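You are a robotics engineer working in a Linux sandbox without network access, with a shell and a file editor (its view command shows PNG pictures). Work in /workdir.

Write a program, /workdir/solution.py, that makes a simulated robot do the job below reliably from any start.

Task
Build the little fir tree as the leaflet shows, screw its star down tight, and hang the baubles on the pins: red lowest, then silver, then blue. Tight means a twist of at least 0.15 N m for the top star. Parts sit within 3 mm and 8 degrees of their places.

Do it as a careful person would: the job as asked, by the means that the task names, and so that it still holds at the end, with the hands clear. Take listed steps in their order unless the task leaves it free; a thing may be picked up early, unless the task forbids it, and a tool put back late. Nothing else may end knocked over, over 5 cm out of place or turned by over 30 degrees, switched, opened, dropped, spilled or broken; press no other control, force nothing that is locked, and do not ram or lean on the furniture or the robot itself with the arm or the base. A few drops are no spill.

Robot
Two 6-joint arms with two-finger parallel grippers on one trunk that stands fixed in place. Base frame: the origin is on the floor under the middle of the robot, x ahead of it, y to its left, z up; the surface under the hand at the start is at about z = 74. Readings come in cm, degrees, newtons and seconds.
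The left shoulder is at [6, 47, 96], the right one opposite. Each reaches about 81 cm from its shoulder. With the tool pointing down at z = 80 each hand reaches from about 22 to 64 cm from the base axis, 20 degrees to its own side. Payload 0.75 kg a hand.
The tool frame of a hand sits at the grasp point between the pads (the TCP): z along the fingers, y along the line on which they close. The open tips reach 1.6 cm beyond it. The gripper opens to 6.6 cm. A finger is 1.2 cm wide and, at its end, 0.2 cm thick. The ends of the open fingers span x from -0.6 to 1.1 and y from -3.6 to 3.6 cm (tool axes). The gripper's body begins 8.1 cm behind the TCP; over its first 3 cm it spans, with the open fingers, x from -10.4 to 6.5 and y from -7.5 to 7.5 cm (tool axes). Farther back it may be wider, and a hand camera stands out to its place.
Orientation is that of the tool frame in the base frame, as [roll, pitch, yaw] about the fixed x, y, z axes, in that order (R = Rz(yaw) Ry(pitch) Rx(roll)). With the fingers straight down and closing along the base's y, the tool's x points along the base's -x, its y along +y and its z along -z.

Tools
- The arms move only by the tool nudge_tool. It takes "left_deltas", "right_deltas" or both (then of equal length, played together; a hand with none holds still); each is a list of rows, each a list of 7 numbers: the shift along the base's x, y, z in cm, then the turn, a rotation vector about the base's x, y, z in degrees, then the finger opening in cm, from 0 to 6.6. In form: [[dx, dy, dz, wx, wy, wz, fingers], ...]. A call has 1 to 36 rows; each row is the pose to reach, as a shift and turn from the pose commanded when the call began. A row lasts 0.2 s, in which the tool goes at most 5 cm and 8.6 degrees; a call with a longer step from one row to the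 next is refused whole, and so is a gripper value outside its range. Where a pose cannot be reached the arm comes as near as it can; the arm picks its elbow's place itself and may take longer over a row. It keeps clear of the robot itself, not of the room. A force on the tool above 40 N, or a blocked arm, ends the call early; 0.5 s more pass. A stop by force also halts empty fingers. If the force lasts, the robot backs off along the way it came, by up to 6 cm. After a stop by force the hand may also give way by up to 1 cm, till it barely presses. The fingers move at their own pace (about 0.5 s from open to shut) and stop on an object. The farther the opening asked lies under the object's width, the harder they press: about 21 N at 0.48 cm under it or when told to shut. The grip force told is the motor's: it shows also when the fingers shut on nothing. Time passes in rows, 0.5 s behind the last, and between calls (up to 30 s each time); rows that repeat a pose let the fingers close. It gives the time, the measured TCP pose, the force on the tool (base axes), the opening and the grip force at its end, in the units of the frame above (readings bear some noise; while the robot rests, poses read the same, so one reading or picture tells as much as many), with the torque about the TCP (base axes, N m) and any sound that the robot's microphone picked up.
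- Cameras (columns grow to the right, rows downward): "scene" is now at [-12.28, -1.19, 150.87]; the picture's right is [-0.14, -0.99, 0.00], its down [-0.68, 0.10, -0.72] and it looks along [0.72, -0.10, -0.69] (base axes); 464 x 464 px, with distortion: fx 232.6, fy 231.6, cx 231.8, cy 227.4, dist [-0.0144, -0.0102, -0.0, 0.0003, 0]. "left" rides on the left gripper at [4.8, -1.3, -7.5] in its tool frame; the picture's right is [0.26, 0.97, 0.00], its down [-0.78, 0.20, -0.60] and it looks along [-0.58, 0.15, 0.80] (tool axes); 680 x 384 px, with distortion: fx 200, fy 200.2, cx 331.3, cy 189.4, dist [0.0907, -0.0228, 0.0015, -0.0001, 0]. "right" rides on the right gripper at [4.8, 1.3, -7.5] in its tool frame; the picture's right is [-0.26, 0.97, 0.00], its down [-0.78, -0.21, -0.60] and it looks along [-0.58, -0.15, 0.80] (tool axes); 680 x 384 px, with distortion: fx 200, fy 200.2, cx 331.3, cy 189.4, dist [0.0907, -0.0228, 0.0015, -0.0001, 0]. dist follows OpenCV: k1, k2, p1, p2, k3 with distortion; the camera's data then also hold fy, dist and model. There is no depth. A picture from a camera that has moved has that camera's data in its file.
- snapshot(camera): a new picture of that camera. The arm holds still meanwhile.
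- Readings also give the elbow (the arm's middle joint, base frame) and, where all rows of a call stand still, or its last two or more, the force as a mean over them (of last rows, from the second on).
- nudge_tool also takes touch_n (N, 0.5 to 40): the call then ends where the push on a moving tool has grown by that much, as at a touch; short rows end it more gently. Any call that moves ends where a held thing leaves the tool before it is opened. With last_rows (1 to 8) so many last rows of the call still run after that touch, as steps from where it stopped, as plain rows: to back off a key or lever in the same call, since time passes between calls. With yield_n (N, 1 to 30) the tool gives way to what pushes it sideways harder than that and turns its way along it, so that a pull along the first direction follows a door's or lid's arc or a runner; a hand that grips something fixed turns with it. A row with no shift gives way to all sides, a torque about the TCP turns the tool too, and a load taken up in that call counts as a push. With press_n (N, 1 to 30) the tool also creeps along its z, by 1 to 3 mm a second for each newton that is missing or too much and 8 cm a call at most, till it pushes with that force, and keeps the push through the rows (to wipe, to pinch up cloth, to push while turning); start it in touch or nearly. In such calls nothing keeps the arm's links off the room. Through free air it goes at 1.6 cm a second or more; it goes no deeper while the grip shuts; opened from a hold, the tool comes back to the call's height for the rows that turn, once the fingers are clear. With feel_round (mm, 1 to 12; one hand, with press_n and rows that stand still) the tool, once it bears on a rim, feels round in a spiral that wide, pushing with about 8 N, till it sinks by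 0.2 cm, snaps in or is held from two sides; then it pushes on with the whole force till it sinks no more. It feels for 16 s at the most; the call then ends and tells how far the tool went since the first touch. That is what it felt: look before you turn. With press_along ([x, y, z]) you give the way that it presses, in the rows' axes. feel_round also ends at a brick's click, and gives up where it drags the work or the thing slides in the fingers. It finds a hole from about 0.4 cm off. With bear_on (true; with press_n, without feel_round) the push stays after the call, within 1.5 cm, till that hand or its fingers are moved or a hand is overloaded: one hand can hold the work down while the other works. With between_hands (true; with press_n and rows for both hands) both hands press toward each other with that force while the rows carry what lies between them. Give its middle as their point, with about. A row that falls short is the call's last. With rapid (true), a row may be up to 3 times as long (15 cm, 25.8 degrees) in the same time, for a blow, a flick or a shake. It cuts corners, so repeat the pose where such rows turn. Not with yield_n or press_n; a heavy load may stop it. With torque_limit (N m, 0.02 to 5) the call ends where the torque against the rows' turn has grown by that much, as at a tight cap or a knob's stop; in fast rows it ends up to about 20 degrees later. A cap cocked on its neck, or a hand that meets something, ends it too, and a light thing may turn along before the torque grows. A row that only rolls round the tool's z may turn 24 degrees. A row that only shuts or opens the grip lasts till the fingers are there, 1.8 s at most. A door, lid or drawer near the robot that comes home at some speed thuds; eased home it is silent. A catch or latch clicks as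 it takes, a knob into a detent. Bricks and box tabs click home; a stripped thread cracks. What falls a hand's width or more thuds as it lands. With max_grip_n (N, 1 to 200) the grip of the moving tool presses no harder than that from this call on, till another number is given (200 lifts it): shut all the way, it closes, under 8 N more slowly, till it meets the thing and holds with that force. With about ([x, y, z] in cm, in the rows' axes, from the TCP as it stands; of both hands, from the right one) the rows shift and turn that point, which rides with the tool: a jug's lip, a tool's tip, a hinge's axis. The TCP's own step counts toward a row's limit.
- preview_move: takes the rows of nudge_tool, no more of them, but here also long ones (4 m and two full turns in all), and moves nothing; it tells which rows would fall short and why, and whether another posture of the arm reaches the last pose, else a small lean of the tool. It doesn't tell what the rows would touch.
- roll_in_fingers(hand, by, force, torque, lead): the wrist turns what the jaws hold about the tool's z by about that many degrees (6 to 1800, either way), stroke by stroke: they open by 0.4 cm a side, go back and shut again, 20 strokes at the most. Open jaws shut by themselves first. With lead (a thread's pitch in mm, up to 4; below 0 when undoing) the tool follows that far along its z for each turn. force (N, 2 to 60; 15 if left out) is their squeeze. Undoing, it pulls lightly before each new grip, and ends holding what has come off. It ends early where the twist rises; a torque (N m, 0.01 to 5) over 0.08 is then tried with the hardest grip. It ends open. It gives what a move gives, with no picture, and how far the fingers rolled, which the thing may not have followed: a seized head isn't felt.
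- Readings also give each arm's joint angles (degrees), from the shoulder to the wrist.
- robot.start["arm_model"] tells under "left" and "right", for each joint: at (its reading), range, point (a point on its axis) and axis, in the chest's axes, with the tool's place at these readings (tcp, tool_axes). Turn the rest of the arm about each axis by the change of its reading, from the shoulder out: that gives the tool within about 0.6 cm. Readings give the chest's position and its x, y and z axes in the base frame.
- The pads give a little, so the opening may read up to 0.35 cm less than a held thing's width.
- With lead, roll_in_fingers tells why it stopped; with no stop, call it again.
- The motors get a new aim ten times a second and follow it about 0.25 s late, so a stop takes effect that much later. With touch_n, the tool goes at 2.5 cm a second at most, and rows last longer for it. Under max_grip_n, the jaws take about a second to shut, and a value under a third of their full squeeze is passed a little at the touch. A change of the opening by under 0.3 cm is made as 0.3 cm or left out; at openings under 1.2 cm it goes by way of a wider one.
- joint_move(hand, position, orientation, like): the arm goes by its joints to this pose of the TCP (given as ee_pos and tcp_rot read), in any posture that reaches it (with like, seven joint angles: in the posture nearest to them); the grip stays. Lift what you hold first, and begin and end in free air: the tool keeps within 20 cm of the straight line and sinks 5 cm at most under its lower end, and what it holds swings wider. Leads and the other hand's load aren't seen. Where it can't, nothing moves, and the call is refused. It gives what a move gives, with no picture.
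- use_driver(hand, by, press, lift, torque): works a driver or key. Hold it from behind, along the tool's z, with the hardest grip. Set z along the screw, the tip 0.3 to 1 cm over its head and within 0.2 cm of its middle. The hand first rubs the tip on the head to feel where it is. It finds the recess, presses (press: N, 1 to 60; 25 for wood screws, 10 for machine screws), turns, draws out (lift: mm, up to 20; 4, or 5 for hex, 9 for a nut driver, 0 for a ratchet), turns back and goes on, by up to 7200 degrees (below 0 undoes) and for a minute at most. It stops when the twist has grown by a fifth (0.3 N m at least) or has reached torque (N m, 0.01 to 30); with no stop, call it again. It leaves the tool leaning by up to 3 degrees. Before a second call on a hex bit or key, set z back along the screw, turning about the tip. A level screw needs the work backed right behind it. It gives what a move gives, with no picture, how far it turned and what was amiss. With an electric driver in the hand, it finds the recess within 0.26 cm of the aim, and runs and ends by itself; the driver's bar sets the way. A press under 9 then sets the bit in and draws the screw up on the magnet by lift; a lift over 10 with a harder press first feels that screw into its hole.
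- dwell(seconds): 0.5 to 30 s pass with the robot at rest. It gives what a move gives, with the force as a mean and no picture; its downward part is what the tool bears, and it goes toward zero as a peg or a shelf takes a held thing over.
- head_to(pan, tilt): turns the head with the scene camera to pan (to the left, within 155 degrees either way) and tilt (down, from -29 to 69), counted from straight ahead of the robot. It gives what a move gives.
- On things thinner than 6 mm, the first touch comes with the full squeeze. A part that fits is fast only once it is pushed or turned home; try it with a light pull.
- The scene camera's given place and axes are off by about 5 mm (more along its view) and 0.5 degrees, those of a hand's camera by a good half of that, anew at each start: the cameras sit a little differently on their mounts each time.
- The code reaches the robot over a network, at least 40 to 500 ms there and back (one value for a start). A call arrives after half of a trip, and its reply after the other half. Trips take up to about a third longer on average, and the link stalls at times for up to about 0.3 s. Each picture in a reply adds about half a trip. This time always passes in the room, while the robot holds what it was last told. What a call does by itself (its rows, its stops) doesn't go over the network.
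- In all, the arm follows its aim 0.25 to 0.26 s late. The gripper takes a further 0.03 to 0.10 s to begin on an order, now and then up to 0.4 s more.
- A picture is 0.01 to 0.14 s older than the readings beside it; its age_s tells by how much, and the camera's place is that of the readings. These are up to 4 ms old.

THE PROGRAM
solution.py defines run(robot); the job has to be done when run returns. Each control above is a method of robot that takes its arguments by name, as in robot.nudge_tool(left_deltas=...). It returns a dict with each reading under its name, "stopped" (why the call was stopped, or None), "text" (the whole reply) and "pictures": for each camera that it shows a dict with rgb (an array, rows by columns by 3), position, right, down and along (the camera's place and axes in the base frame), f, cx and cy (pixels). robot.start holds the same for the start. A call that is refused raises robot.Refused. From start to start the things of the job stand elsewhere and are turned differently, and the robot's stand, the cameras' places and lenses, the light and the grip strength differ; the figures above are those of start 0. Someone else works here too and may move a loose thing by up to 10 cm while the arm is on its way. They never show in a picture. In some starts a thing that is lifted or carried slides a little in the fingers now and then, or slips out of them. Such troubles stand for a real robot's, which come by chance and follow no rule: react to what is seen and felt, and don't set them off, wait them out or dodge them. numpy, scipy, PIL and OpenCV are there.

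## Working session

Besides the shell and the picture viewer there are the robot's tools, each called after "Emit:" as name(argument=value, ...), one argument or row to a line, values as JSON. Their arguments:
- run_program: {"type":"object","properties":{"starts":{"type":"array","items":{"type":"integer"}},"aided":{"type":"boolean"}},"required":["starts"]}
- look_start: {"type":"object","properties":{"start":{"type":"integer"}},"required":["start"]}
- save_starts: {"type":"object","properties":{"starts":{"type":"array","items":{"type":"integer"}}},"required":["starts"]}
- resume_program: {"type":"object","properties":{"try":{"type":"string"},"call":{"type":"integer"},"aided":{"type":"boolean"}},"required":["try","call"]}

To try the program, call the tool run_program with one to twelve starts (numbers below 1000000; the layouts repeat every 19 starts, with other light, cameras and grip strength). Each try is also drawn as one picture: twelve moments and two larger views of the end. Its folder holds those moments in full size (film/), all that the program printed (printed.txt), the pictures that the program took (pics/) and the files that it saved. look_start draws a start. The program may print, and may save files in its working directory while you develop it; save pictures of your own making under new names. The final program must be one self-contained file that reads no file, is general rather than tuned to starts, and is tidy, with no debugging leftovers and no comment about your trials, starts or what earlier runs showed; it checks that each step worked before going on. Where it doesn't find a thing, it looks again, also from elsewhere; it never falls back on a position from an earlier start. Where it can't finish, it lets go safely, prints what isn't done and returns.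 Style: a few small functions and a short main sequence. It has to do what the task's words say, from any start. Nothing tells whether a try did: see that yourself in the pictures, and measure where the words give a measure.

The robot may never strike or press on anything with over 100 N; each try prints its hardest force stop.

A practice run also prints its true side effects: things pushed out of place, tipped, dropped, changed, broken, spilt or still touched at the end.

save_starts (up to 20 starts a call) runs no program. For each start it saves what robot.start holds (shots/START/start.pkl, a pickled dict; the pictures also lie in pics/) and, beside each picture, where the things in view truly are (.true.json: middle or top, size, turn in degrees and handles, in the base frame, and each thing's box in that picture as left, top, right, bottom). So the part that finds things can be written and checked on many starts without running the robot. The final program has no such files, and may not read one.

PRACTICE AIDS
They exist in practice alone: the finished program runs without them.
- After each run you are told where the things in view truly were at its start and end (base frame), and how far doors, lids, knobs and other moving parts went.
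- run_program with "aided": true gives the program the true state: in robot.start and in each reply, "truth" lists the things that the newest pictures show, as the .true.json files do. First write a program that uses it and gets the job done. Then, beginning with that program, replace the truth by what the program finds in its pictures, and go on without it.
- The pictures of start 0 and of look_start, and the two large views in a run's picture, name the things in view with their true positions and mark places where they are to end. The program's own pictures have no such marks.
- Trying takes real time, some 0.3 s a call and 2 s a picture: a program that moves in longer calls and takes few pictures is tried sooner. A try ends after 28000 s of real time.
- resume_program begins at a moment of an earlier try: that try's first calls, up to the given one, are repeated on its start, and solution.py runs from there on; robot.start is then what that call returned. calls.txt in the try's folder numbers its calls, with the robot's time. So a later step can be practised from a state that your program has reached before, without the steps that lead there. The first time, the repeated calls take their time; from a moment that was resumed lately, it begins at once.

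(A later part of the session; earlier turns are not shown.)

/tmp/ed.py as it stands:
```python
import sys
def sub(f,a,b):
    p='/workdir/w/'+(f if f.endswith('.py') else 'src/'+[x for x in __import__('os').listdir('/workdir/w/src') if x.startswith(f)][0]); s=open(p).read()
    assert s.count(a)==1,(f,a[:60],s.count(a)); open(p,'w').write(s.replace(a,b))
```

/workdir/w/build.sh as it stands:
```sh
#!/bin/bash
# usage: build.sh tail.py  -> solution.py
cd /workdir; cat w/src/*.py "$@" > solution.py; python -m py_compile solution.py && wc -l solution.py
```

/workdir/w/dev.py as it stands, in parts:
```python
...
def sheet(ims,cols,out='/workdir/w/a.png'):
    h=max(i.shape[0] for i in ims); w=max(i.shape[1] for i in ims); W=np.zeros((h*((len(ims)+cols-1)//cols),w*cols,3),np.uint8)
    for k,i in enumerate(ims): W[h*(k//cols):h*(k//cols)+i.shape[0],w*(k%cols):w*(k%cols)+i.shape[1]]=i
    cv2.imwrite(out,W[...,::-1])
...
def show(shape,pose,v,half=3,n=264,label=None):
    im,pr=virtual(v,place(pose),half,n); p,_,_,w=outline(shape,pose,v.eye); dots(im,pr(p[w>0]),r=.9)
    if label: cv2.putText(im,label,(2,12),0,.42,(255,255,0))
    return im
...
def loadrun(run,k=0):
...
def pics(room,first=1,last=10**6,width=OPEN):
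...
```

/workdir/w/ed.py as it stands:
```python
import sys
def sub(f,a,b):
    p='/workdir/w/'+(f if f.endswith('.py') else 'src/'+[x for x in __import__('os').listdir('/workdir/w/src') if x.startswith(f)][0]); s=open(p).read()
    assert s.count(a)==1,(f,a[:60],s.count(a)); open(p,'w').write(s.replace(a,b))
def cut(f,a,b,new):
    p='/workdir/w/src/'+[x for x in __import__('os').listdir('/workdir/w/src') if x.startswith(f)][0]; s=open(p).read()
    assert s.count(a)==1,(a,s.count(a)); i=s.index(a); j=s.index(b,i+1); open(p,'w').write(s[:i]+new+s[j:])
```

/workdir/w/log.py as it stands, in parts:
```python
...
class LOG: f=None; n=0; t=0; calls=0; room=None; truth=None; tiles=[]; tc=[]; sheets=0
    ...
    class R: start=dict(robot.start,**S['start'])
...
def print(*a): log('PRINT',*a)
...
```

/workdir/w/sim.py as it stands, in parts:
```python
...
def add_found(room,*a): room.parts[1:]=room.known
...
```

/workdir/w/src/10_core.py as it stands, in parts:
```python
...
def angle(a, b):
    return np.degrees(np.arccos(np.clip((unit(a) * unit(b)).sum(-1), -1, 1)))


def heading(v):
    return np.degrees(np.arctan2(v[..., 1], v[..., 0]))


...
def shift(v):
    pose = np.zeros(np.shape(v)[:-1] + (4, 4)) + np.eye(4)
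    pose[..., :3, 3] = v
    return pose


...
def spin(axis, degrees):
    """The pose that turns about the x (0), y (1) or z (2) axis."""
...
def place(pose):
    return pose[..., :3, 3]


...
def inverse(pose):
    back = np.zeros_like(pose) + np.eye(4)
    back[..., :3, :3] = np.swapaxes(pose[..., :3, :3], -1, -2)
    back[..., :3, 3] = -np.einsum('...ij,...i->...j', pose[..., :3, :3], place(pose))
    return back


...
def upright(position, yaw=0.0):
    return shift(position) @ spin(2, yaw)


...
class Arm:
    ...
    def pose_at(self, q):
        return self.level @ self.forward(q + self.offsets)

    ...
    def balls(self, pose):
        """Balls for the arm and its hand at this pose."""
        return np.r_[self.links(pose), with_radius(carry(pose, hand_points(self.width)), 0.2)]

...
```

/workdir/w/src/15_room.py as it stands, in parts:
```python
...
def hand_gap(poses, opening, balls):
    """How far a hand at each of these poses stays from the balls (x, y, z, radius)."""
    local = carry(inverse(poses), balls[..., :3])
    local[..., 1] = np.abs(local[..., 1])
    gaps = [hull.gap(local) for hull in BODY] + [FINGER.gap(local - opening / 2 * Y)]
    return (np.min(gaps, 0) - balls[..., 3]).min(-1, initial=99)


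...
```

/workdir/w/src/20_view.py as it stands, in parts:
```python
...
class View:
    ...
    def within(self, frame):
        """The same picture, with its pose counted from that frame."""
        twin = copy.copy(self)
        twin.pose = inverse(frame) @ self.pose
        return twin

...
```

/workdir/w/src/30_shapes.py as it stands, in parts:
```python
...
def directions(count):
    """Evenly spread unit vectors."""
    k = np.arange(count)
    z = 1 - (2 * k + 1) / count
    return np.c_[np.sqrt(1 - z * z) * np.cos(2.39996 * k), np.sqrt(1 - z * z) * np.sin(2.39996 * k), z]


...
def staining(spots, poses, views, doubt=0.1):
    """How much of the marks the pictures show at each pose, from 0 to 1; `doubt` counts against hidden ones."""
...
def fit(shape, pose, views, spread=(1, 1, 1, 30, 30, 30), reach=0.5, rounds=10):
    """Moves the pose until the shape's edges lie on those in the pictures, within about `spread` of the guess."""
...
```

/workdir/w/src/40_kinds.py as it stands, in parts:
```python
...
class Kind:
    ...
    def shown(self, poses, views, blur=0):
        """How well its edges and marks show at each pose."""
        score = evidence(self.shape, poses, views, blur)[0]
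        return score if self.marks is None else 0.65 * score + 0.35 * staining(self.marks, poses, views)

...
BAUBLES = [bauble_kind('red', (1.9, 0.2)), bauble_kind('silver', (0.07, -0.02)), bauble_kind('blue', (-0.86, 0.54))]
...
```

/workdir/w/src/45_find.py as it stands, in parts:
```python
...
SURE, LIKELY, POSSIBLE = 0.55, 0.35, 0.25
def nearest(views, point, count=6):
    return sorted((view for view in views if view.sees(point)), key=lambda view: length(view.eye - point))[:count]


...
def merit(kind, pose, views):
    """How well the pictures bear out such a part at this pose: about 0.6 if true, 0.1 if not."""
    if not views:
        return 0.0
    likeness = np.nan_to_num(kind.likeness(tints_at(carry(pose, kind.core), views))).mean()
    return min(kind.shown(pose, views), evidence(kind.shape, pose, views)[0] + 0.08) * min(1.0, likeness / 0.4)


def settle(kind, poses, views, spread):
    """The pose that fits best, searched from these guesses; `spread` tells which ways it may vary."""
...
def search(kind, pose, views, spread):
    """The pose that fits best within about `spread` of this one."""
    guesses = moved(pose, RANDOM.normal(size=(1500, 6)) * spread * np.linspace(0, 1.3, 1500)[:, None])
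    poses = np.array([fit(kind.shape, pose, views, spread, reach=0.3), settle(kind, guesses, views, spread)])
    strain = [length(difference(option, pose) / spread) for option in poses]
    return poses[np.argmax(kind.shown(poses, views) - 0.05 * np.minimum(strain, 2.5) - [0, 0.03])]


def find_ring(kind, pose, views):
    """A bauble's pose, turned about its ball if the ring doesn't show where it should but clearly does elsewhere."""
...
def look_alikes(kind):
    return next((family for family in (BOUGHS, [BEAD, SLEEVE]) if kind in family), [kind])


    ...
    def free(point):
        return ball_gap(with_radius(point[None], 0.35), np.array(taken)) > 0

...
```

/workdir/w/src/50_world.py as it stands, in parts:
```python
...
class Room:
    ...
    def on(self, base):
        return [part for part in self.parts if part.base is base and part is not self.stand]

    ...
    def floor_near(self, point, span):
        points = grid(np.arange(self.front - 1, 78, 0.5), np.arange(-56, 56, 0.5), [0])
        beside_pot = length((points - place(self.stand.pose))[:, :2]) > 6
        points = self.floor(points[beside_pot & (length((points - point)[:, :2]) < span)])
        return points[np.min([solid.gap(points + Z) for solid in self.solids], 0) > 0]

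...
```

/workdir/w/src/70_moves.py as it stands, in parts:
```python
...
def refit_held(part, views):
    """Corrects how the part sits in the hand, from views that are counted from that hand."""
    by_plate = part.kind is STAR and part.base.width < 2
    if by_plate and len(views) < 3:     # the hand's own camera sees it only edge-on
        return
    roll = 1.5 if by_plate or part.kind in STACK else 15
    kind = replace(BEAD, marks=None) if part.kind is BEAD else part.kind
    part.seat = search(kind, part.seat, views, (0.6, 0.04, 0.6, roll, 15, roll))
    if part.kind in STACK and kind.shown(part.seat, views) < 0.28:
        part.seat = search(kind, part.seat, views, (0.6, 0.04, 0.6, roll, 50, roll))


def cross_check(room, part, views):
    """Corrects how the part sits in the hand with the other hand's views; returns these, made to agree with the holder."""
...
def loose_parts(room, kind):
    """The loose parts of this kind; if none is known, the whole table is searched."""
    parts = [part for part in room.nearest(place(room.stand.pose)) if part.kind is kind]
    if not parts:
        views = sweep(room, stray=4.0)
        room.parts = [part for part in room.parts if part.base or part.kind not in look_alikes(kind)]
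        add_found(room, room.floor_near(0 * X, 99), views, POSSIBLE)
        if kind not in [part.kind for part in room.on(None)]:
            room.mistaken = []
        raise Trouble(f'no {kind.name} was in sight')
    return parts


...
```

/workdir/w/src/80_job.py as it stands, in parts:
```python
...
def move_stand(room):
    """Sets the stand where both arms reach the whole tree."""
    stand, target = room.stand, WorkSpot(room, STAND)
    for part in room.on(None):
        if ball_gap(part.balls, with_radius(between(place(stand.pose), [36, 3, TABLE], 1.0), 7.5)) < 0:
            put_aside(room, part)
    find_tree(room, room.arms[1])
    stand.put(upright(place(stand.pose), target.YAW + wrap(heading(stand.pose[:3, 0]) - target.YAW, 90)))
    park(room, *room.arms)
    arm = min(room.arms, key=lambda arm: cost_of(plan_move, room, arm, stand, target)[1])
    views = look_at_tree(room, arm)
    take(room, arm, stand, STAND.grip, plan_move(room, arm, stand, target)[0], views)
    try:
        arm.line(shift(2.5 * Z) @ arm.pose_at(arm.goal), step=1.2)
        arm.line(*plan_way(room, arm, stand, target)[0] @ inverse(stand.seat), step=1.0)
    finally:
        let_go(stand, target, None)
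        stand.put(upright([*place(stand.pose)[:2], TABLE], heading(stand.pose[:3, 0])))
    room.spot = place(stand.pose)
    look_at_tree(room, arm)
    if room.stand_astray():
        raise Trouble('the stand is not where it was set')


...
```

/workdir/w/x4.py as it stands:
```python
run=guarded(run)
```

View /workdir/w/a.png

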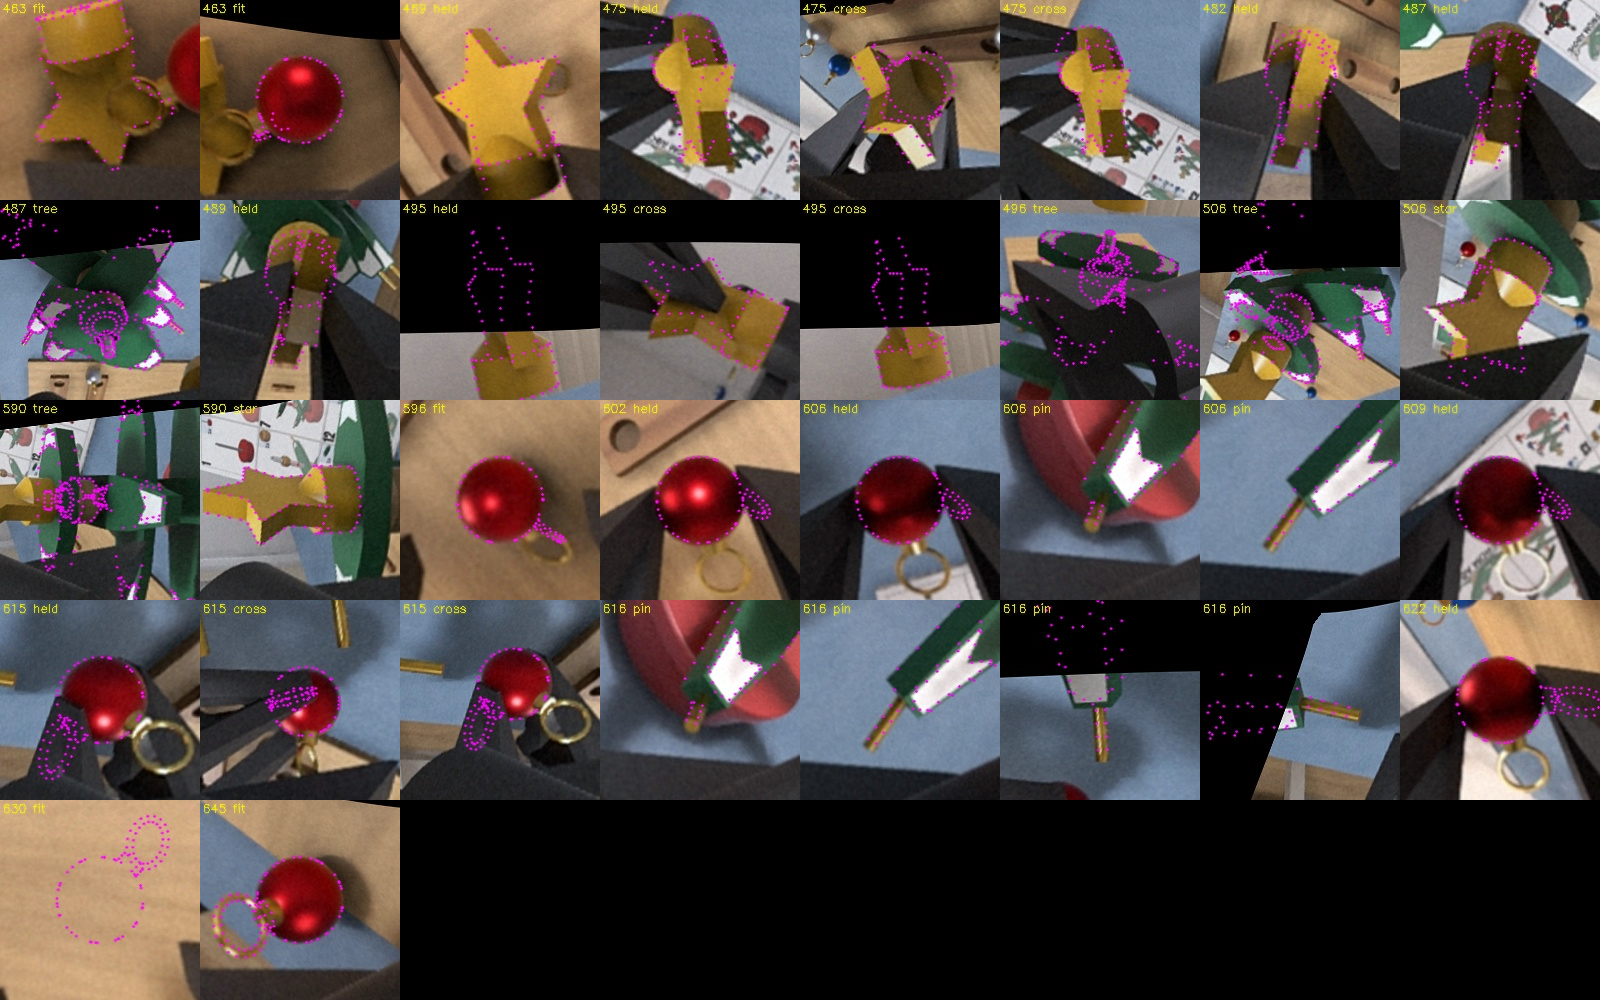

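```bash
cd /workdir; cat w/src/20_view.py | sed -n 1,110p; cat w/src/30_shapes.py | sed -n 60,150p; cat w/src/15_room.py
```

```text
# ---------------------------------------------------------------- pictures

class Map:
    """An image, kept in whole numbers to save memory."""

    def __init__(self, image, kind=np.uint8, scale=1):
        self.image, self.scale = image if scale == 1 else kind(image * scale + 0.5), np.float32(scale)

    def at(self, pixels):
        """Its values at these pixels; 0 outside it."""
        flat = np.float32(pixels).reshape(-1, 2)
        values = cv2.remap(self.image, np.resize(flat, (len(flat) // 512 + 1, 512, 2)), None, cv2.INTER_LINEAR)
        channels = self.image.shape[2:]
        return values.reshape((-1,) + channels)[:len(flat)].reshape(pixels.shape[:-1] + channels) / self.scale


class View:
    """A picture and where it was taken from; `arm` is given for a hand camera."""

    def __init__(self, picture, arm=None):
        self.arm, self.rgb, self.maps = arm, np.asarray(picture['rgb'], np.uint8), {}
        self.focal = np.array([picture['f'], picture['fy']])
        self.centre = np.array([picture['cx'], picture['cy']])
        self.distortion = np.array(picture['dist'], float)
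        self.pose = camera_pose(picture)
        if arm:
            self.joints = arm.backward(self.pose @ inverse(arm.given_mount))
            self.locate()
            self.hands = [(arm.mount, arm.width, []), (inverse(arm.partner.pose) @ self.pose, arm.partner.width, BODY)]
        else:
            self.maps['clear'] = np.ones(self.rgb.shape[:2], np.uint8)

    def locate(self):
        self.pose = self.arm.pose_at(self.joints) @ self.arm.mount

    def within(self, frame):
        """The same picture, with its pose counted from that frame."""
        twin = copy.copy(self)
        twin.pose = inverse(frame) @ self.pose
        return twin

    def without(self, balls):
        """The same picture, with what lies behind these balls masked."""
        twin = copy.copy(self)
        twin.maps = {'clear': self.clear.copy()}
        for ball_, pixel in zip(balls, self.project(balls[:, :3])):
            radius = 1.3 * self.focal[0] * ball_[3] / length(ball_[:3] - self.eye)
            cv2.circle(twin.clear, pixel.astype(int).tolist(), int(min(radius, 150)), 0, -1)
        return twin

    @property
    def eye(self):
        return place(self.pose)

    def project(self, points):
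        local = (points - self.eye) @ self.pose[:3, :3]
        flat = local[..., :2] / np.maximum(local[..., 2:], 1e-3)
        r2 = (flat ** 2).sum(-1, keepdims=True)
        k1, k2, p1, p2, k3 = self.distortion
        inner = np.minimum(r2, 3.2)
        pixels = flat * (1 + inner * (k1 + inner * (k2 + inner * k3)) + 2 * (flat @ [p2, p1])[..., None]) + r2 * [p2, p1]
        return np.where(r2 < 3.2, pixels * self.focal + self.centre, -1000.0)

    def rays(self, pixels):
        """Directions of pixels in the camera's own frame."""
        flat = cv2.undistortPoints(((pixels - self.centre) / self.focal)[:, None], np.eye(3), self.distortion)
        return unit(np.c_[flat[:, 0], np.ones(len(pixels))])

    @property
    def clear(self):
        """1 where the hands don't hide the view."""
        if 'clear' not in self.maps:
            height, width = self.rgb.shape[:2]
            rays = self.rays(grid(np.arange(0, height, 4) + 1.5, np.arange(0, width, 4) + 1.5)[:, ::-1])
            hidden = False
            for lens, opening, body in self.hands:
                eye, ways = place(lens), rays @ lens[:3, :3].T
                for side in ([1, 1, 1], [1, -1, 1]):
                    hidden = hidden | FINGER.crossed(eye * side - opening / 2 * Y, ways * side, margin=0.12)
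                for hull in body:
                    hidden = hidden | hull.crossed(eye, ways, margin=0.3)
            self.maps['clear'] = cv2.resize(np.uint8(~hidden).reshape(-1, (width + 3) // 4), (width, height))
        return self.maps['clear']

    def sees(self, points):
        return Map(self.clear).at(self.project(points)) > 0

    @property
    def smooth(self):
        gains = self.arm.gains if self.arm else 1
        return np.minimum(cv2.GaussianBlur(np.float32(self.rgb), (0, 0), 0.6) * gains, 255)

    @property
    def colours(self):
        """The smoothed picture, with a fourth channel that is 1 where the fingers don't hide it."""
        if 'colours' not in self.maps:
            self.maps['colours'] = Map(np.dstack([self.smooth, self.clear]), np.uint16, 250)
        return self.maps['colours']

    @property
    def stains(self):
        """From 0 to 1: thin gold, dark spots, plain gold and green; the fifth channel marks clear pixels."""
        if 'stains' not in self.maps:
            logs = np.log(self.smooth + 8)
            yellow, dark = logs[..., 1] - logs[..., 2], -logs[..., 0]
            wire = cv2.morphologyEx(yellow, cv2.MORPH_TOPHAT, np.ones((9, 9))) / 0.16 - 0.25
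            hole = cv2.morphologyEx(dark, cv2.MORPH_TOPHAT, np.ones((35, 35))) / 0.4 - 0.3
            green = np.minimum(yellow, logs[..., 1] + dark) / 0.1 - 0.2
            stains = np.dstack([wire, hole, yellow / 0.3 - 1.3, green]).clip(0, 1)
            self.maps['stains'] = Map(np.dstack([cv2.GaussianBlur(stains, (0, 0), 0.8), self.clear]), np.uint8, 250)
    right = np.r_[np.array(half) * [1, -1], np.array(half)[::-1]]
    return np.r_[right, -right]


def outline(shape, poses, eye):
    """Where the edges show from `eye`: points, directions across and along them, and weights."""
    sight = unit(carry(inverse(poses), eye[None]) - shape[:, :3])
    facing = np.maximum((sight * shape[:, 6:9]).sum(-1), (sight * shape[:, 9:12]).sum(-1))
    weights = shape[:, 13] * (facing > np.where(shape[:, 12], -1, 0.05))
    across = unit(np.cross(shape[:, 3:6], sight))
    axes = np.swapaxes(poses[..., :3, :3], -1, -2)
    points = carry(poses, shape[:, :3] + shape[:, 12:13] * across)
    return points, across @ axes, np.cross(sight, across) @ axes, weights


def evidence(shape, poses, views, blur=0):
    """How well the pictures show the shape at each pose (up to 1), and how many views of it that rests on."""
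    total, count = 0.0, 0.0
    for view in views:
        points, _, along, weights = outline(shape, poses, view.eye)
        pixels = view.project(points)
        run = unit(view.project(points + 0.05 * along) - pixels)
        found = view.edge_map(blur).at(pixels) - np.float32([1, 1, 0])
        weights = weights * found[..., 2] * np.minimum(1, 20 / length(points - view.eye)) ** 2
        match = found[..., 0] * (run[..., 1] ** 2 - run[..., 0] ** 2) - found[..., 1] * 2 * run[..., 0] * run[..., 1]
        total, count = total + (weights * match).sum(-1), count + weights.sum(-1)
    whole = 0.6 * shape[:, 13].sum()
    return total / (count + 0.4 * whole), count / whole


def best_of(shape, poses, views, blur):
    poses = poses.reshape(-1, 4, 4)
    scores = [evidence(shape, piece, views, blur)[0] for piece in np.array_split(poses, len(poses) // 500 + 1)]
    return poses[np.concatenate(scores).argmax()]


def marks(points, stain, normal=0.0):
    """Points that show a stain, on a face with this normal or from all sides."""
    return np.c_[points, np.broadcast_to(normal, np.shape(points)), np.tile(np.eye(4)[stain], (len(points), 1))]


def staining(spots, poses, views, doubt=0.1):
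    """How much of the marks the pictures show at each pose, from 0 to 1; `doubt` counts against hidden ones."""
    total, count = 0.0, 0.0
    for view in views:
        points = carry(poses, spots[:, :3])
        facing = (unit(carry(inverse(poses), view.eye[None]) - spots[:, :3]) * spots[:, 3:6]).sum(-1)
        found = view.stains.at(view.project(points))
        visible = (facing > np.where(length(spots[:, 3:6]) == 1, 0.25, -1)) * found[..., 4]
        weights = visible * np.minimum(1, 20 / length(points - view.eye)) ** 2
        total, count = total + (weights * (found[..., :4] * spots[:, 6:]).sum(-1)).mean(-1), count + weights.mean(-1)
    return (total + 0.05) / (count + doubt)


def edge_offsets(shape, pose, view, reach):
    """For each edge in sight: its point, the way across it, how far that way it is seen, and a weight."""
    points, across, along, weights = outline(shape, pose, view.eye)
    pixel = length(points - view.eye) / view.focal[0]
    steps = np.maximum(reach, 1.8 * pixel)[:, None] * np.linspace(-1.5, 1.5, 25)
    probes = points[:, None] + steps[..., None] * across[:, None]
    colours = view.colours.at(view.project(probes + np.multiply.outer([-1, 0, 1], pixel[:, None] * along)[:, :, None])).mean(0)
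    slope = length(colours[:, 2:, :3] - colours[:, :-2, :3]) * (colours[:, 2:, 3] * colours[:, :-2, 3] > 0.99)
    slope *= (pixel / (steps[:, 2] - steps[:, 0]))[:, None] / (colours[:, 10:15, :3].mean((1, 2))[:, None] + 25)
    inner = slope[:, 1:-1]
    peaks = (inner > slope[:, :-2]) & (inner >= slope[:, 2:]) & (slope[:, :-2] * slope[:, 2:] > 0)
    merit = peaks * inner / (inner + 0.06) * np.exp(-np.linspace(-1.25, 1.25, 21) ** 2)
    row, best = np.arange(len(points)), merit.argmax(1)
    before, top, after = (slope[row, best + k] for k in range(3))
    fine = 0.5 * (after - before) / np.maximum(2 * top - before - after, 1e-6)
    offsets = steps[row, best + 2] + fine * (steps[:, 1] - steps[:, 0])
    weights = weights * merit[row, best] ** 2 / pixel ** 2
    keep = weights > 0
    return points[keep], across[keep], offsets[keep], weights[keep]


def fit(shape, pose, views, spread=(1, 1, 1, 30, 30, 30), reach=0.5, rounds=10):
    """Moves the pose until the shape's edges lie on those in the pictures, within about `spread` of the guess."""
    guess, stiffness = pose, np.asarray(spread, float) ** -2.0
    for tolerance in np.geomspace(reach, 0.08, rounds):
        sightings = [edge_offsets(shape, pose, view, tolerance) for view in views]
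        points, across, offsets, weights = map(np.concatenate, zip(*sightings))
        slopes = np.c_[across, np.radians(np.cross(points - place(pose), across))]
        strain, step = difference(pose, guess), np.zeros(6)
        for scale in (1.0, 0.5, 0.35):
            trust = 0.2 * weights / (1 + ((offsets - slopes @ step) / (scale * tolerance)) ** 2)
            step = np.linalg.solve(slopes.T @ (slopes * trust[:, None]) + np.diag(stiffness),
                                   slopes.T @ (trust * offsets) - stiffness * strain)
        pose = moved(pose, step)
    return pose




# ------------------------------------------------------------------ solids

class Hull:
    """A convex solid."""

    def __init__(self, corners):
        self.hull = ConvexHull(corners)
        self.planes = np.unique(self.hull.equations.round(3), axis=0).astype(np.float32)

    def gap(self, points):
        flat = np.float32(points).reshape(-1, 3)
        return (self.planes[:, :3] @ flat.T + self.planes[:, 3:]).max(0).reshape(points.shape[:-1])

    def crossed(self, eye, rays, margin):
        """Which rays from the eye pass through it."""
        rates = rays @ self.planes[:, :3].T
        ranges = (margin - self.planes[:, :3] @ eye - self.planes[:, 3]) / (rates + 1e-9)
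        return np.where(rates < 0, ranges, 0).max(-1) < np.where(rates >= 0, ranges, np.inf).min(-1)

    def wire(self, spacing):
        """Its corners, and points along its edges."""
        hull, points = self.hull, [self.hull.points[self.hull.vertices]]
        for face, others in enumerate(hull.neighbors):
            for corner, other in enumerate(others):
                if other > face and angle(hull.equations[face, :3], hull.equations[other, :3]) > 25:
                    points.append(between(*hull.points[np.delete(hull.simplices[face], corner)], spacing))
        return np.concatenate(points)


def block(xs, ys, zs, pose=np.eye(4)):
    return Hull(carry(pose, grid(xs, ys, zs)))


FINGER = Hull(np.r_[grid([-0.15, 0.8], [0, 0.2], [1.6]), grid([-2, 2.05], [0.25, 2.15], [-3]),
                    grid([-2.8, 2.7], [0.35, 2.7], [-5]), grid([-2.2, 2.2], [0.2, 3.3], [-8.1])])
BODY = [block([-3.7, 3.1], [-7.5, 7.5], [-10, -7.2]),
        Hull(np.r_[grid([-10.4], [-2.3, 2.3], [-9.6]), grid([-11.6, 1.2], [-2.4, 2.4], [-13.3, -12])]),
        block([3, 6.5], [-2.5, 2.5], [-9, -6.5]),
        block([-4, 3], [-3, 3], [-23, -10])]
FINGER_WIRE = np.r_[FINGER.wire(2.5), [point for point in FINGER.wire(0.5) if point[2] > -1.5]]
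BODY_WIRE = np.concatenate([hull.wire(4.0) for hull in BODY])


def hand_points(opening):
    finger = FINGER_WIRE + opening / 2 * Y
    return np.r_[finger, finger * [1, -1, 1], BODY_WIRE]


def hand_gap(poses, opening, balls):
    """How far a hand at each of these poses stays from the balls (x, y, z, radius)."""
    local = carry(inverse(poses), balls[..., :3])
    local[..., 1] = np.abs(local[..., 1])
    gaps = [hull.gap(local) for hull in BODY] + [FINGER.gap(local - opening / 2 * Y)]
    return (np.min(gaps, 0) - balls[..., 3]).min(-1, initial=99)


def ball_gap(balls, others):
    centres = balls[..., :3].reshape(-1, 3)
    spans = [(cdist(piece, others[:, :3]) - others[:, 3]).min(-1, initial=99)
             for piece in np.array_split(centres, len(centres) // 1000 + 1)]
    return (np.concatenate(spans).reshape(balls.shape[:-1]) - balls[..., 3]).min(-1)


def carry_balls(poses, balls):
    return with_radius(carry(poses, balls[:, :3]), balls[:, 3])
```

```bash
cd /workdir; cat w/dev.py w/x6.py; ls w/t3*.py w/t40.py; head -30 w/t40.py; ls runs/033_start75; ls runs/033_start75/pics | head -5; ls runs/033_start75/pics | wc -l; df -h /workdir | tail -1
```

```text
import pickle,time,glob,sys,os,warnings
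for f in sorted(glob.glob('/workdir/w/src/*.py')): exec(compile(open(f).read(),f,'exec'))
np.set_printoptions(precision=2, suppress=True, linewidth=200)
warnings.simplefilter('ignore')
class Fake: pass
def load(s,name='data.pkl'):
    f=sorted(glob.glob(f'/workdir/runs/*_start{s}/{name}'))[-1]; D=pickle.load(open(f,'rb'))
    rb=Fake(); rb.start=D.get('start') or pickle.load(open(f'/workdir/shots/{s}/start.pkl','rb'))
    arms=[Arm(rb,'left'),Arm(rb,'right')]
    arms[0].partner,arms[1].partner=arms[::-1]
    for a,(o,m) in zip(arms,D['cal']): a.offsets,a.mount=o,m
    views=[]
    for e in D['log']:
        a=arms[e['arm']=='right']; a.width=e['width']; a.partner.joints,a.partner.width=e['other'],e['ow']; v=View(e['pic'],a); v.tag=e['tag']; v.e=e; views.append(v)
    return D,arms,views
def sheet(ims,cols,out='/workdir/w/a.png'):
    h=max(i.shape[0] for i in ims); w=max(i.shape[1] for i in ims); W=np.zeros((h*((len(ims)+cols-1)//cols),w*cols,3),np.uint8)
    for k,i in enumerate(ims): W[h*(k//cols):h*(k//cols)+i.shape[0],w*(k%cols):w*(k%cols)+i.shape[1]]=i
    cv2.imwrite(out,W[...,::-1])
def virtual(v,centre,half,n=240,up=Z):
    "picture re-aimed at centre, upright, spanning +-half cm; returns image and projector"
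    z=unit(centre-v.eye); x=unit(np.cross(z,up)); y=np.cross(z,x); d=length(centre-v.eye)
    g=(np.arange(n)+.5)/n*2*half-half; P=centre+g[None,:,None]*x+g[:,None,None]*y
    uv=v.project(P).astype(np.float32); im=cv2.remap(v.rgb,uv[...,0],uv[...,1],cv2.INTER_CUBIC)
    def pr(p):
        q=p-v.eye; s=d/(q@z); return (np.stack([q@x*s,q@y*s],-1)+half)/(2*half)*n-.5
    return im,pr
def dots(im,uv,c=(255,0,255),r=1):
    for u in np.reshape(uv,(-1,2)): 
        if np.all(abs(u)<5000): cv2.circle(im,(int(round(u[0]*8)),int(round(u[1]*8))),int(r*8),c,-1,cv2.LINE_AA,3)

def show(shape,pose,v,half=3,n=264,label=None):
    im,pr=virtual(v,place(pose),half,n); p,_,_,w=outline(shape,pose,v.eye); dots(im,pr(p[w>0]),r=.9)
    if label: cv2.putText(im,label,(2,12),0,.42,(255,255,0))
    return im
def near(views,c,n=4,far=40):
    return sorted([v for v in views if v.sees(c) and length(v.eye-c)<far],key=lambda v:length(v.eye-c))[:n]
import json
KINDS={k.name:k for k in KIT+[STAND]}
class LOG: pass
def loadrun(run,k=0):
    "room at mark k (name or index) of a run"
    ST=pickle.load(open(os.path.join('/workdir/runs',run,'states.pkl'),'rb')); S=ST[k][1] if isinstance(k,int) else dict(ST)[k]
    rb=Fake(); rb.start=dict(pickle.load(open('/workdir/shots/0/start.pkl','rb')),**S['start'])
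    room=Room(rb); room.front=S['front']; room.steps=[Hull(p) for p in S['steps']]; room.solids=[Hull(p) for p in S['solids']]
    for a,d in zip(room.arms,S['arms']): a.__dict__.update(d); a.joints=a.goal
    room.parts=[Part(KINDS[n],T) for n,b,T in S['parts']]; room.stand=room.parts[0]
    for p,(n,b,T) in zip(room.parts,S['parts']): p.base={None:None,'stand':room.stand,'left':room.arms[0],'right':room.arms[1]}[b]
    room.stacked=sorted((p for p in room.on(room.stand) if p.kind in STACK),key=lambda p:p.seat[2,3])
    room.run=run; room.call=S['call']; return room
def pics(room,first=1,last=10**6,width=OPEN):
    "hand views of the run (partner at rest)"
    V=[]
    N=[int(l.split()[0]) for l in open(f'/workdir/runs/{room.run}/calls.txt') if 'snapshot' in l]
    F=sorted((f for f in glob.glob(f'/workdir/runs/{room.run}/pics/*.json') if 'true' not in f),key=lambda f:int(os.path.basename(f).split('_')[0]))
    for n,f in zip(N[::-1],F[::-1]):
        c=os.path.basename(f)[:-5].split('_')[1]
        if c=='scene' or not first<=int(n)<=last: continue
        p=json.load(open(f)); p['rgb']=cv2.imread(f[:-4]+'png')[...,::-1].copy(); a=room.arms[c=='right']; a.width=width; j=a.partner.joints; a.partner.joints=a.partner.solve(a.partner.rest); v=View(p,a); a.partner.joints=j; v.n=int(n); V.insert(0,v)
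    return V
def rebuild(room):
    top=OnStud(room,STAR); top.part=[p for p in room.parts if p.kind is STAR][0]; pins=[]
    for p in room.on(room.stand):
        if p.kind in BAUBLES:
            t=OnPin(room,BAUBLES.index(p.kind)); t.part=p
            t.end=0 if (inverse(t.bough.pose)@p.pose)[0,3]>0 else 180; pins.append(t)
    return top,pins
@guarded
def run(robot):
    room=restore(robot,pickle.load(open('/workdir/runs/028_start62/states.pkl','rb'))[-1][1])
    top,pins=rebuild(room)
    log(attempt(room,straighten,pins,top))
    stand_back(room)
w/t3.py
w/t30.py
w/t31.py
w/t32.py
w/t33.py
w/t34.py
w/t35.py
w/t40.py
from dev import *
for run in sys.argv[1:]:
    ST=pickle.load(open(f'/workdir/runs/{run}/states.pkl','rb'))
    print(run)
    for k in (-7,-1):
        room=loadrun(run,len(ST)+k); out=[]
        for p in room.on(room.stand):
            if p.kind in BAUBLES:
                b=[q for q in room.parts if q.kind is BOUGHS[BAUBLES.index(p.kind)]][0]
                T=inverse(b.pose)@p.pose; r=(T@shift(RING*Z))[:3,3]
                out.append('%s%s x%.2f yaw%.0f'%(p.kind.name[0],place(p.pose)[:2].round().astype(int),abs(T[0,3])-b.kind.reach,wrap(heading(T[:3,0]),180)))
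        print('  ',ST[k][0][:12],' | '.join(sorted(out)))
calls.txt
film
film.png
log.txt
pics
printed.txt
solution.py
states.pkl
tiles.npz
000_left.json
000_left.png
000_right.json
000_right.png
000_scene.json
1018
/dev/vda        252G   11G   71G  13% /
```

```bash
cd /workdir/w; export OMP_NUM_THREADS=1 OPENBLAS_NUM_THREADS=1; cat > t41.py <<'E'
from dev import *
room=loadrun('033_start75','13 crown star'); V=pics(room,592,622,width=2.41)
print([(v.n,v.arm.side) for v in V]); k=BAUBLES[0]; R=room.arms[1]
own={v.n:v.within(R.pose_at(v.joints)) for v in V if v.arm is R and v.n>=601}
c=fit(k.blob,shift([0.3,0,0.8]),list(own.values())[:1],(0.5,0.04,0.5,.1,.1,.1),reach=.5); print(place(c))
ways=directions(1200)[:,None]
G=(upright(place(c),heading(ways))@spin(1,angle(ways,Z))@spin(2,np.arange(0,180,20))).reshape(-1,4,4)
t=time.time(); free=hand_gap(inverse(G),2.41,k.balls[1:])>-0.15; print(free.mean(),time.time()-t); G=G[free]
ims=[]
for n,v in own.items():
    s=staining(k.marks,G,[v],doubt=1.0); P=settle(k,G[np.argsort(-s)[:30]],[v],(0.1,0.04,0.1,10,10,10))
    print(n,s.max(),staining(k.marks,P,[v],doubt=1.0),k.shown(P,[v]),P[:3,2],hand_gap(inverse(P),2.41,k.balls[1:]))
    ims.append(show(k.shape,P,v,4,label=str(n)))
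sheet(ims,6)
E
python t41.py
```

```text
[(594, 'right'), (596, 'right'), (598, 'right'), (602, 'right'), (604, 'right'), (606, 'right'), (609, 'right'), (612, 'left'), (614, 'left'), (615, 'right'), (622, 'right')]
[0.41 0.   0.91]
0.7225 0.015821218490600586
602 0.4658000007271767 0.478999999165535 0.5907801446903928 [-0.98  0.07 -0.17] 0.80094313621521
604 0.48830000162124637 0.5069999977946281 0.7164701495115274 [-0.98  0.06 -0.17] 0.7863867282867432
606 0.4455999992787838 0.47049999982118607 0.6334249200020259 [-0.98  0.06 -0.18] 0.8083832263946533
609 0.31585730645115756 0.14298618499349575 0.33839809256308917 [ 0.22  0.51 -0.83] -0.8226994872093201
615 0.27171728953422103 0.20157575889518767 0.3617971475476278 [ 0.34  0.3  -0.89] -0.2738775908946991
622 0.44550000056624417 0.43739999905228616 0.5943710677354881 [-0.98  0.08 -0.16] 0.7911553382873535
```

View /workdir/w/a.png

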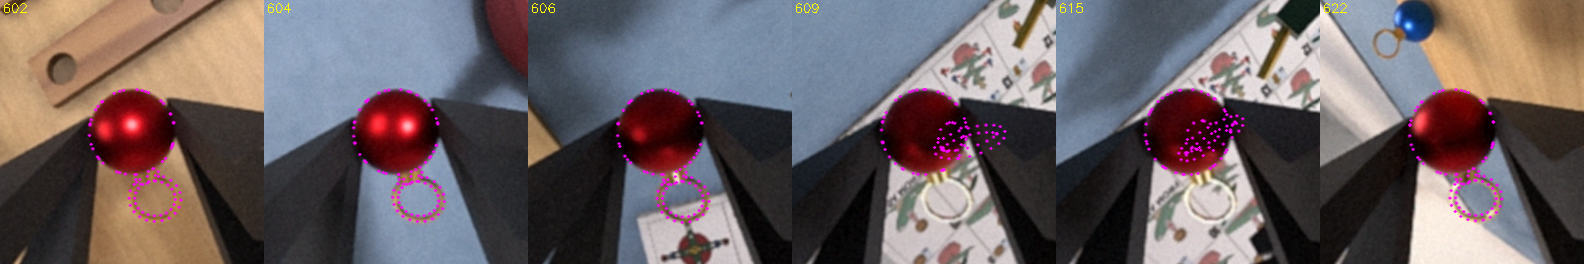

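```bash
cd /workdir/w; export OMP_NUM_THREADS=1 OPENBLAS_NUM_THREADS=1; cat > /tmp/e.py <<'E'
from ed import *
sub('70',"""        part.seat = search(kind, part.seat, views, (0.6, 0.04, 0.6, roll, 50, roll))
""","""        part.seat = search(kind, part.seat, views, (0.6, 0.04, 0.6, roll, 50, roll))
    if part.kind in BAUBLES and hand_gap(inverse(part.seat), part.base.width, kind.balls[1:]) < -0.2:
        part.seat = find_ring(kind, part.seat, views)       # a ring can't lie inside a finger
""")
sub('70',"""        room.parts = [part for part in room.parts if part.base or part.kind not in look_alikes(kind)]
""","""        for part in room.on(None):
            if part.kind in look_alikes(kind) or merit(part.kind, part.pose, nearest(views, place(part.pose))) < POSSIBLE:
                room.parts.remove(part)
""")
E
cp /tmp/e.py ./_e.py; python _e.py; rm _e.py; cat > t42.py <<'E'
from dev import *
room=loadrun('033_start75','14 decorate red bauble'); 
for a,b in ((686,741),(742,799)):
    room=loadrun('033_start75','14 decorate red bauble'); views=pics(room,a,b); print(len(views))
    for part in room.on(None):
        m=merit(part.kind, part.pose, nearest(views, place(part.pose))); print(part.kind.name,place(part.pose),'%.2f'%m)
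        if m<POSSIBLE: room.parts.remove(part)
    n=len(room.parts); add_found(room, room.floor_near(0 * X, 99), views, POSSIBLE)
    print([(p.kind.name,place(p.pose),round(merit(p.kind,p.pose,nearest(views,place(p.pose))),2)) for p in room.parts[n:]])
E
python t42.py
```

```text
27
blue bauble [ 40.99 -43.25  76.11] 0.49
blue bauble [ 51.41 -40.67  76.09] 0.00
silver bauble [ 36.06 -41.22  76.13] 0.40
silver bauble [ 39.59 -19.79  76.11] 0.38
[('blue bauble', array([ 52.75, -43.84,  76.09]), np.float64(0.55)), ('red bauble', array([ 50.96, -39.88,  76.18]), np.float64(0.44))]
28
blue bauble [ 40.99 -43.25  76.11] 0.39
blue bauble [ 51.41 -40.67  76.09] 0.00
silver bauble [ 36.06 -41.22  76.13] 0.44
silver bauble [ 39.59 -19.79  76.11] 0.46
[('blue bauble', array([ 52.81, -43.74,  76.19]), np.float64(0.42)), ('red bauble', array([ 50.96, -39.85,  76.17]), np.float64(0.37))]
```

```bash
cd /workdir; for f in runs/0{19,2,3}*/log.txt; do grep -H -B1 "!!" $f | grep -v "^--" | cut -c6-190; done | grep -A0 -B1 -iE "thud|left the|slip|leaves" | head -70; ls -d runs/0{19,2,3}*/ | wc -l
```

```text
019_start22/log.txt-440 936s held star 3 0.42 [ 0.08 -0.01 -0.24 -0.02 -1.36 -0.31]
019_start22/log.txt:444 946s   !! nudge_tool stopped in row 2 (right hand): the held thing left the tool; the commanded pose is now the measured one []
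019_start22/log.txt-468 994s ('seen foot 21.19', array([ 0.08, -0.09, -0.14,  0.19,  0.58,  1.02]))
019_start22/log.txt:470 997s   !! nudge_tool None ['heard: thud']
--
021_start22/log.txt-467 998s ('seen foot 19.87', array([ 0.05, -0.07, -0.15, -0.18, -0.13, -0.29]))
021_start22/log.txt:469 1001s   !! nudge_tool None ['heard: thud, thud']
024_start41/log.txt-424 893s closed star right 2.25 [0.12 0.16 0.2 ]
024_start41/log.txt:425 895s   !! nudge_tool stopped in row 5 (right hand): the held thing left the tool; the commanded pose is now the measured one []
024_start48/log.txt-414 884s let go bead right lag [-0.26  0.13  0.02] f [ 0.5  3.  -1. ] 
024_start48/log.txt:415 885s   !! nudge_tool None ['heard: thud']
025_start46/log.txt-211 477s way cost 0.39
025_start46/log.txt:212 483s   !! nudge_tool stopped in row 20 (left hand): the held thing left the tool; the commanded pose is now the measured one ['heard: thud']
026_start52/log.txt-307 650s way cost 0.12
026_start52/log.txt:308 652s   !! nudge_tool stopped in row 5 (right hand): the held thing left the tool; the commanded pose is now the measured one []
027_start38/log.txt-877 2014s way cost 0.33
027_start38/log.txt:878 2017s   !! nudge_tool stopped in row 8 (right hand): the held thing left the tool; the commanded pose is now the measured one []
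027_start58/log.txt-646 1469s bough False 0.22 [0. 0. 0. 0. 0. 0.]
027_start58/log.txt:647 1474s   !! nudge_tool stopped in row 16 (right hand): the held thing left the tool; the commanded pose is now the measured one ['heard: thud']
027_start58/log.txt-802 1885s handover
027_start58/log.txt:803 1888s   !! nudge_tool stopped in row 1 (right hand): the held thing left the tool; the commanded pose is now the measured one []
028_start65/log.txt-430 986s handover
028_start65/log.txt:431 990s   !! nudge_tool stopped in row 1 (right hand): the held thing left the tool; the commanded pose is now the measured one []
69
```

```bash
cd /workdir; w/build.sh w/log.py w/x4.py
```

```text
2321 solution.py
```

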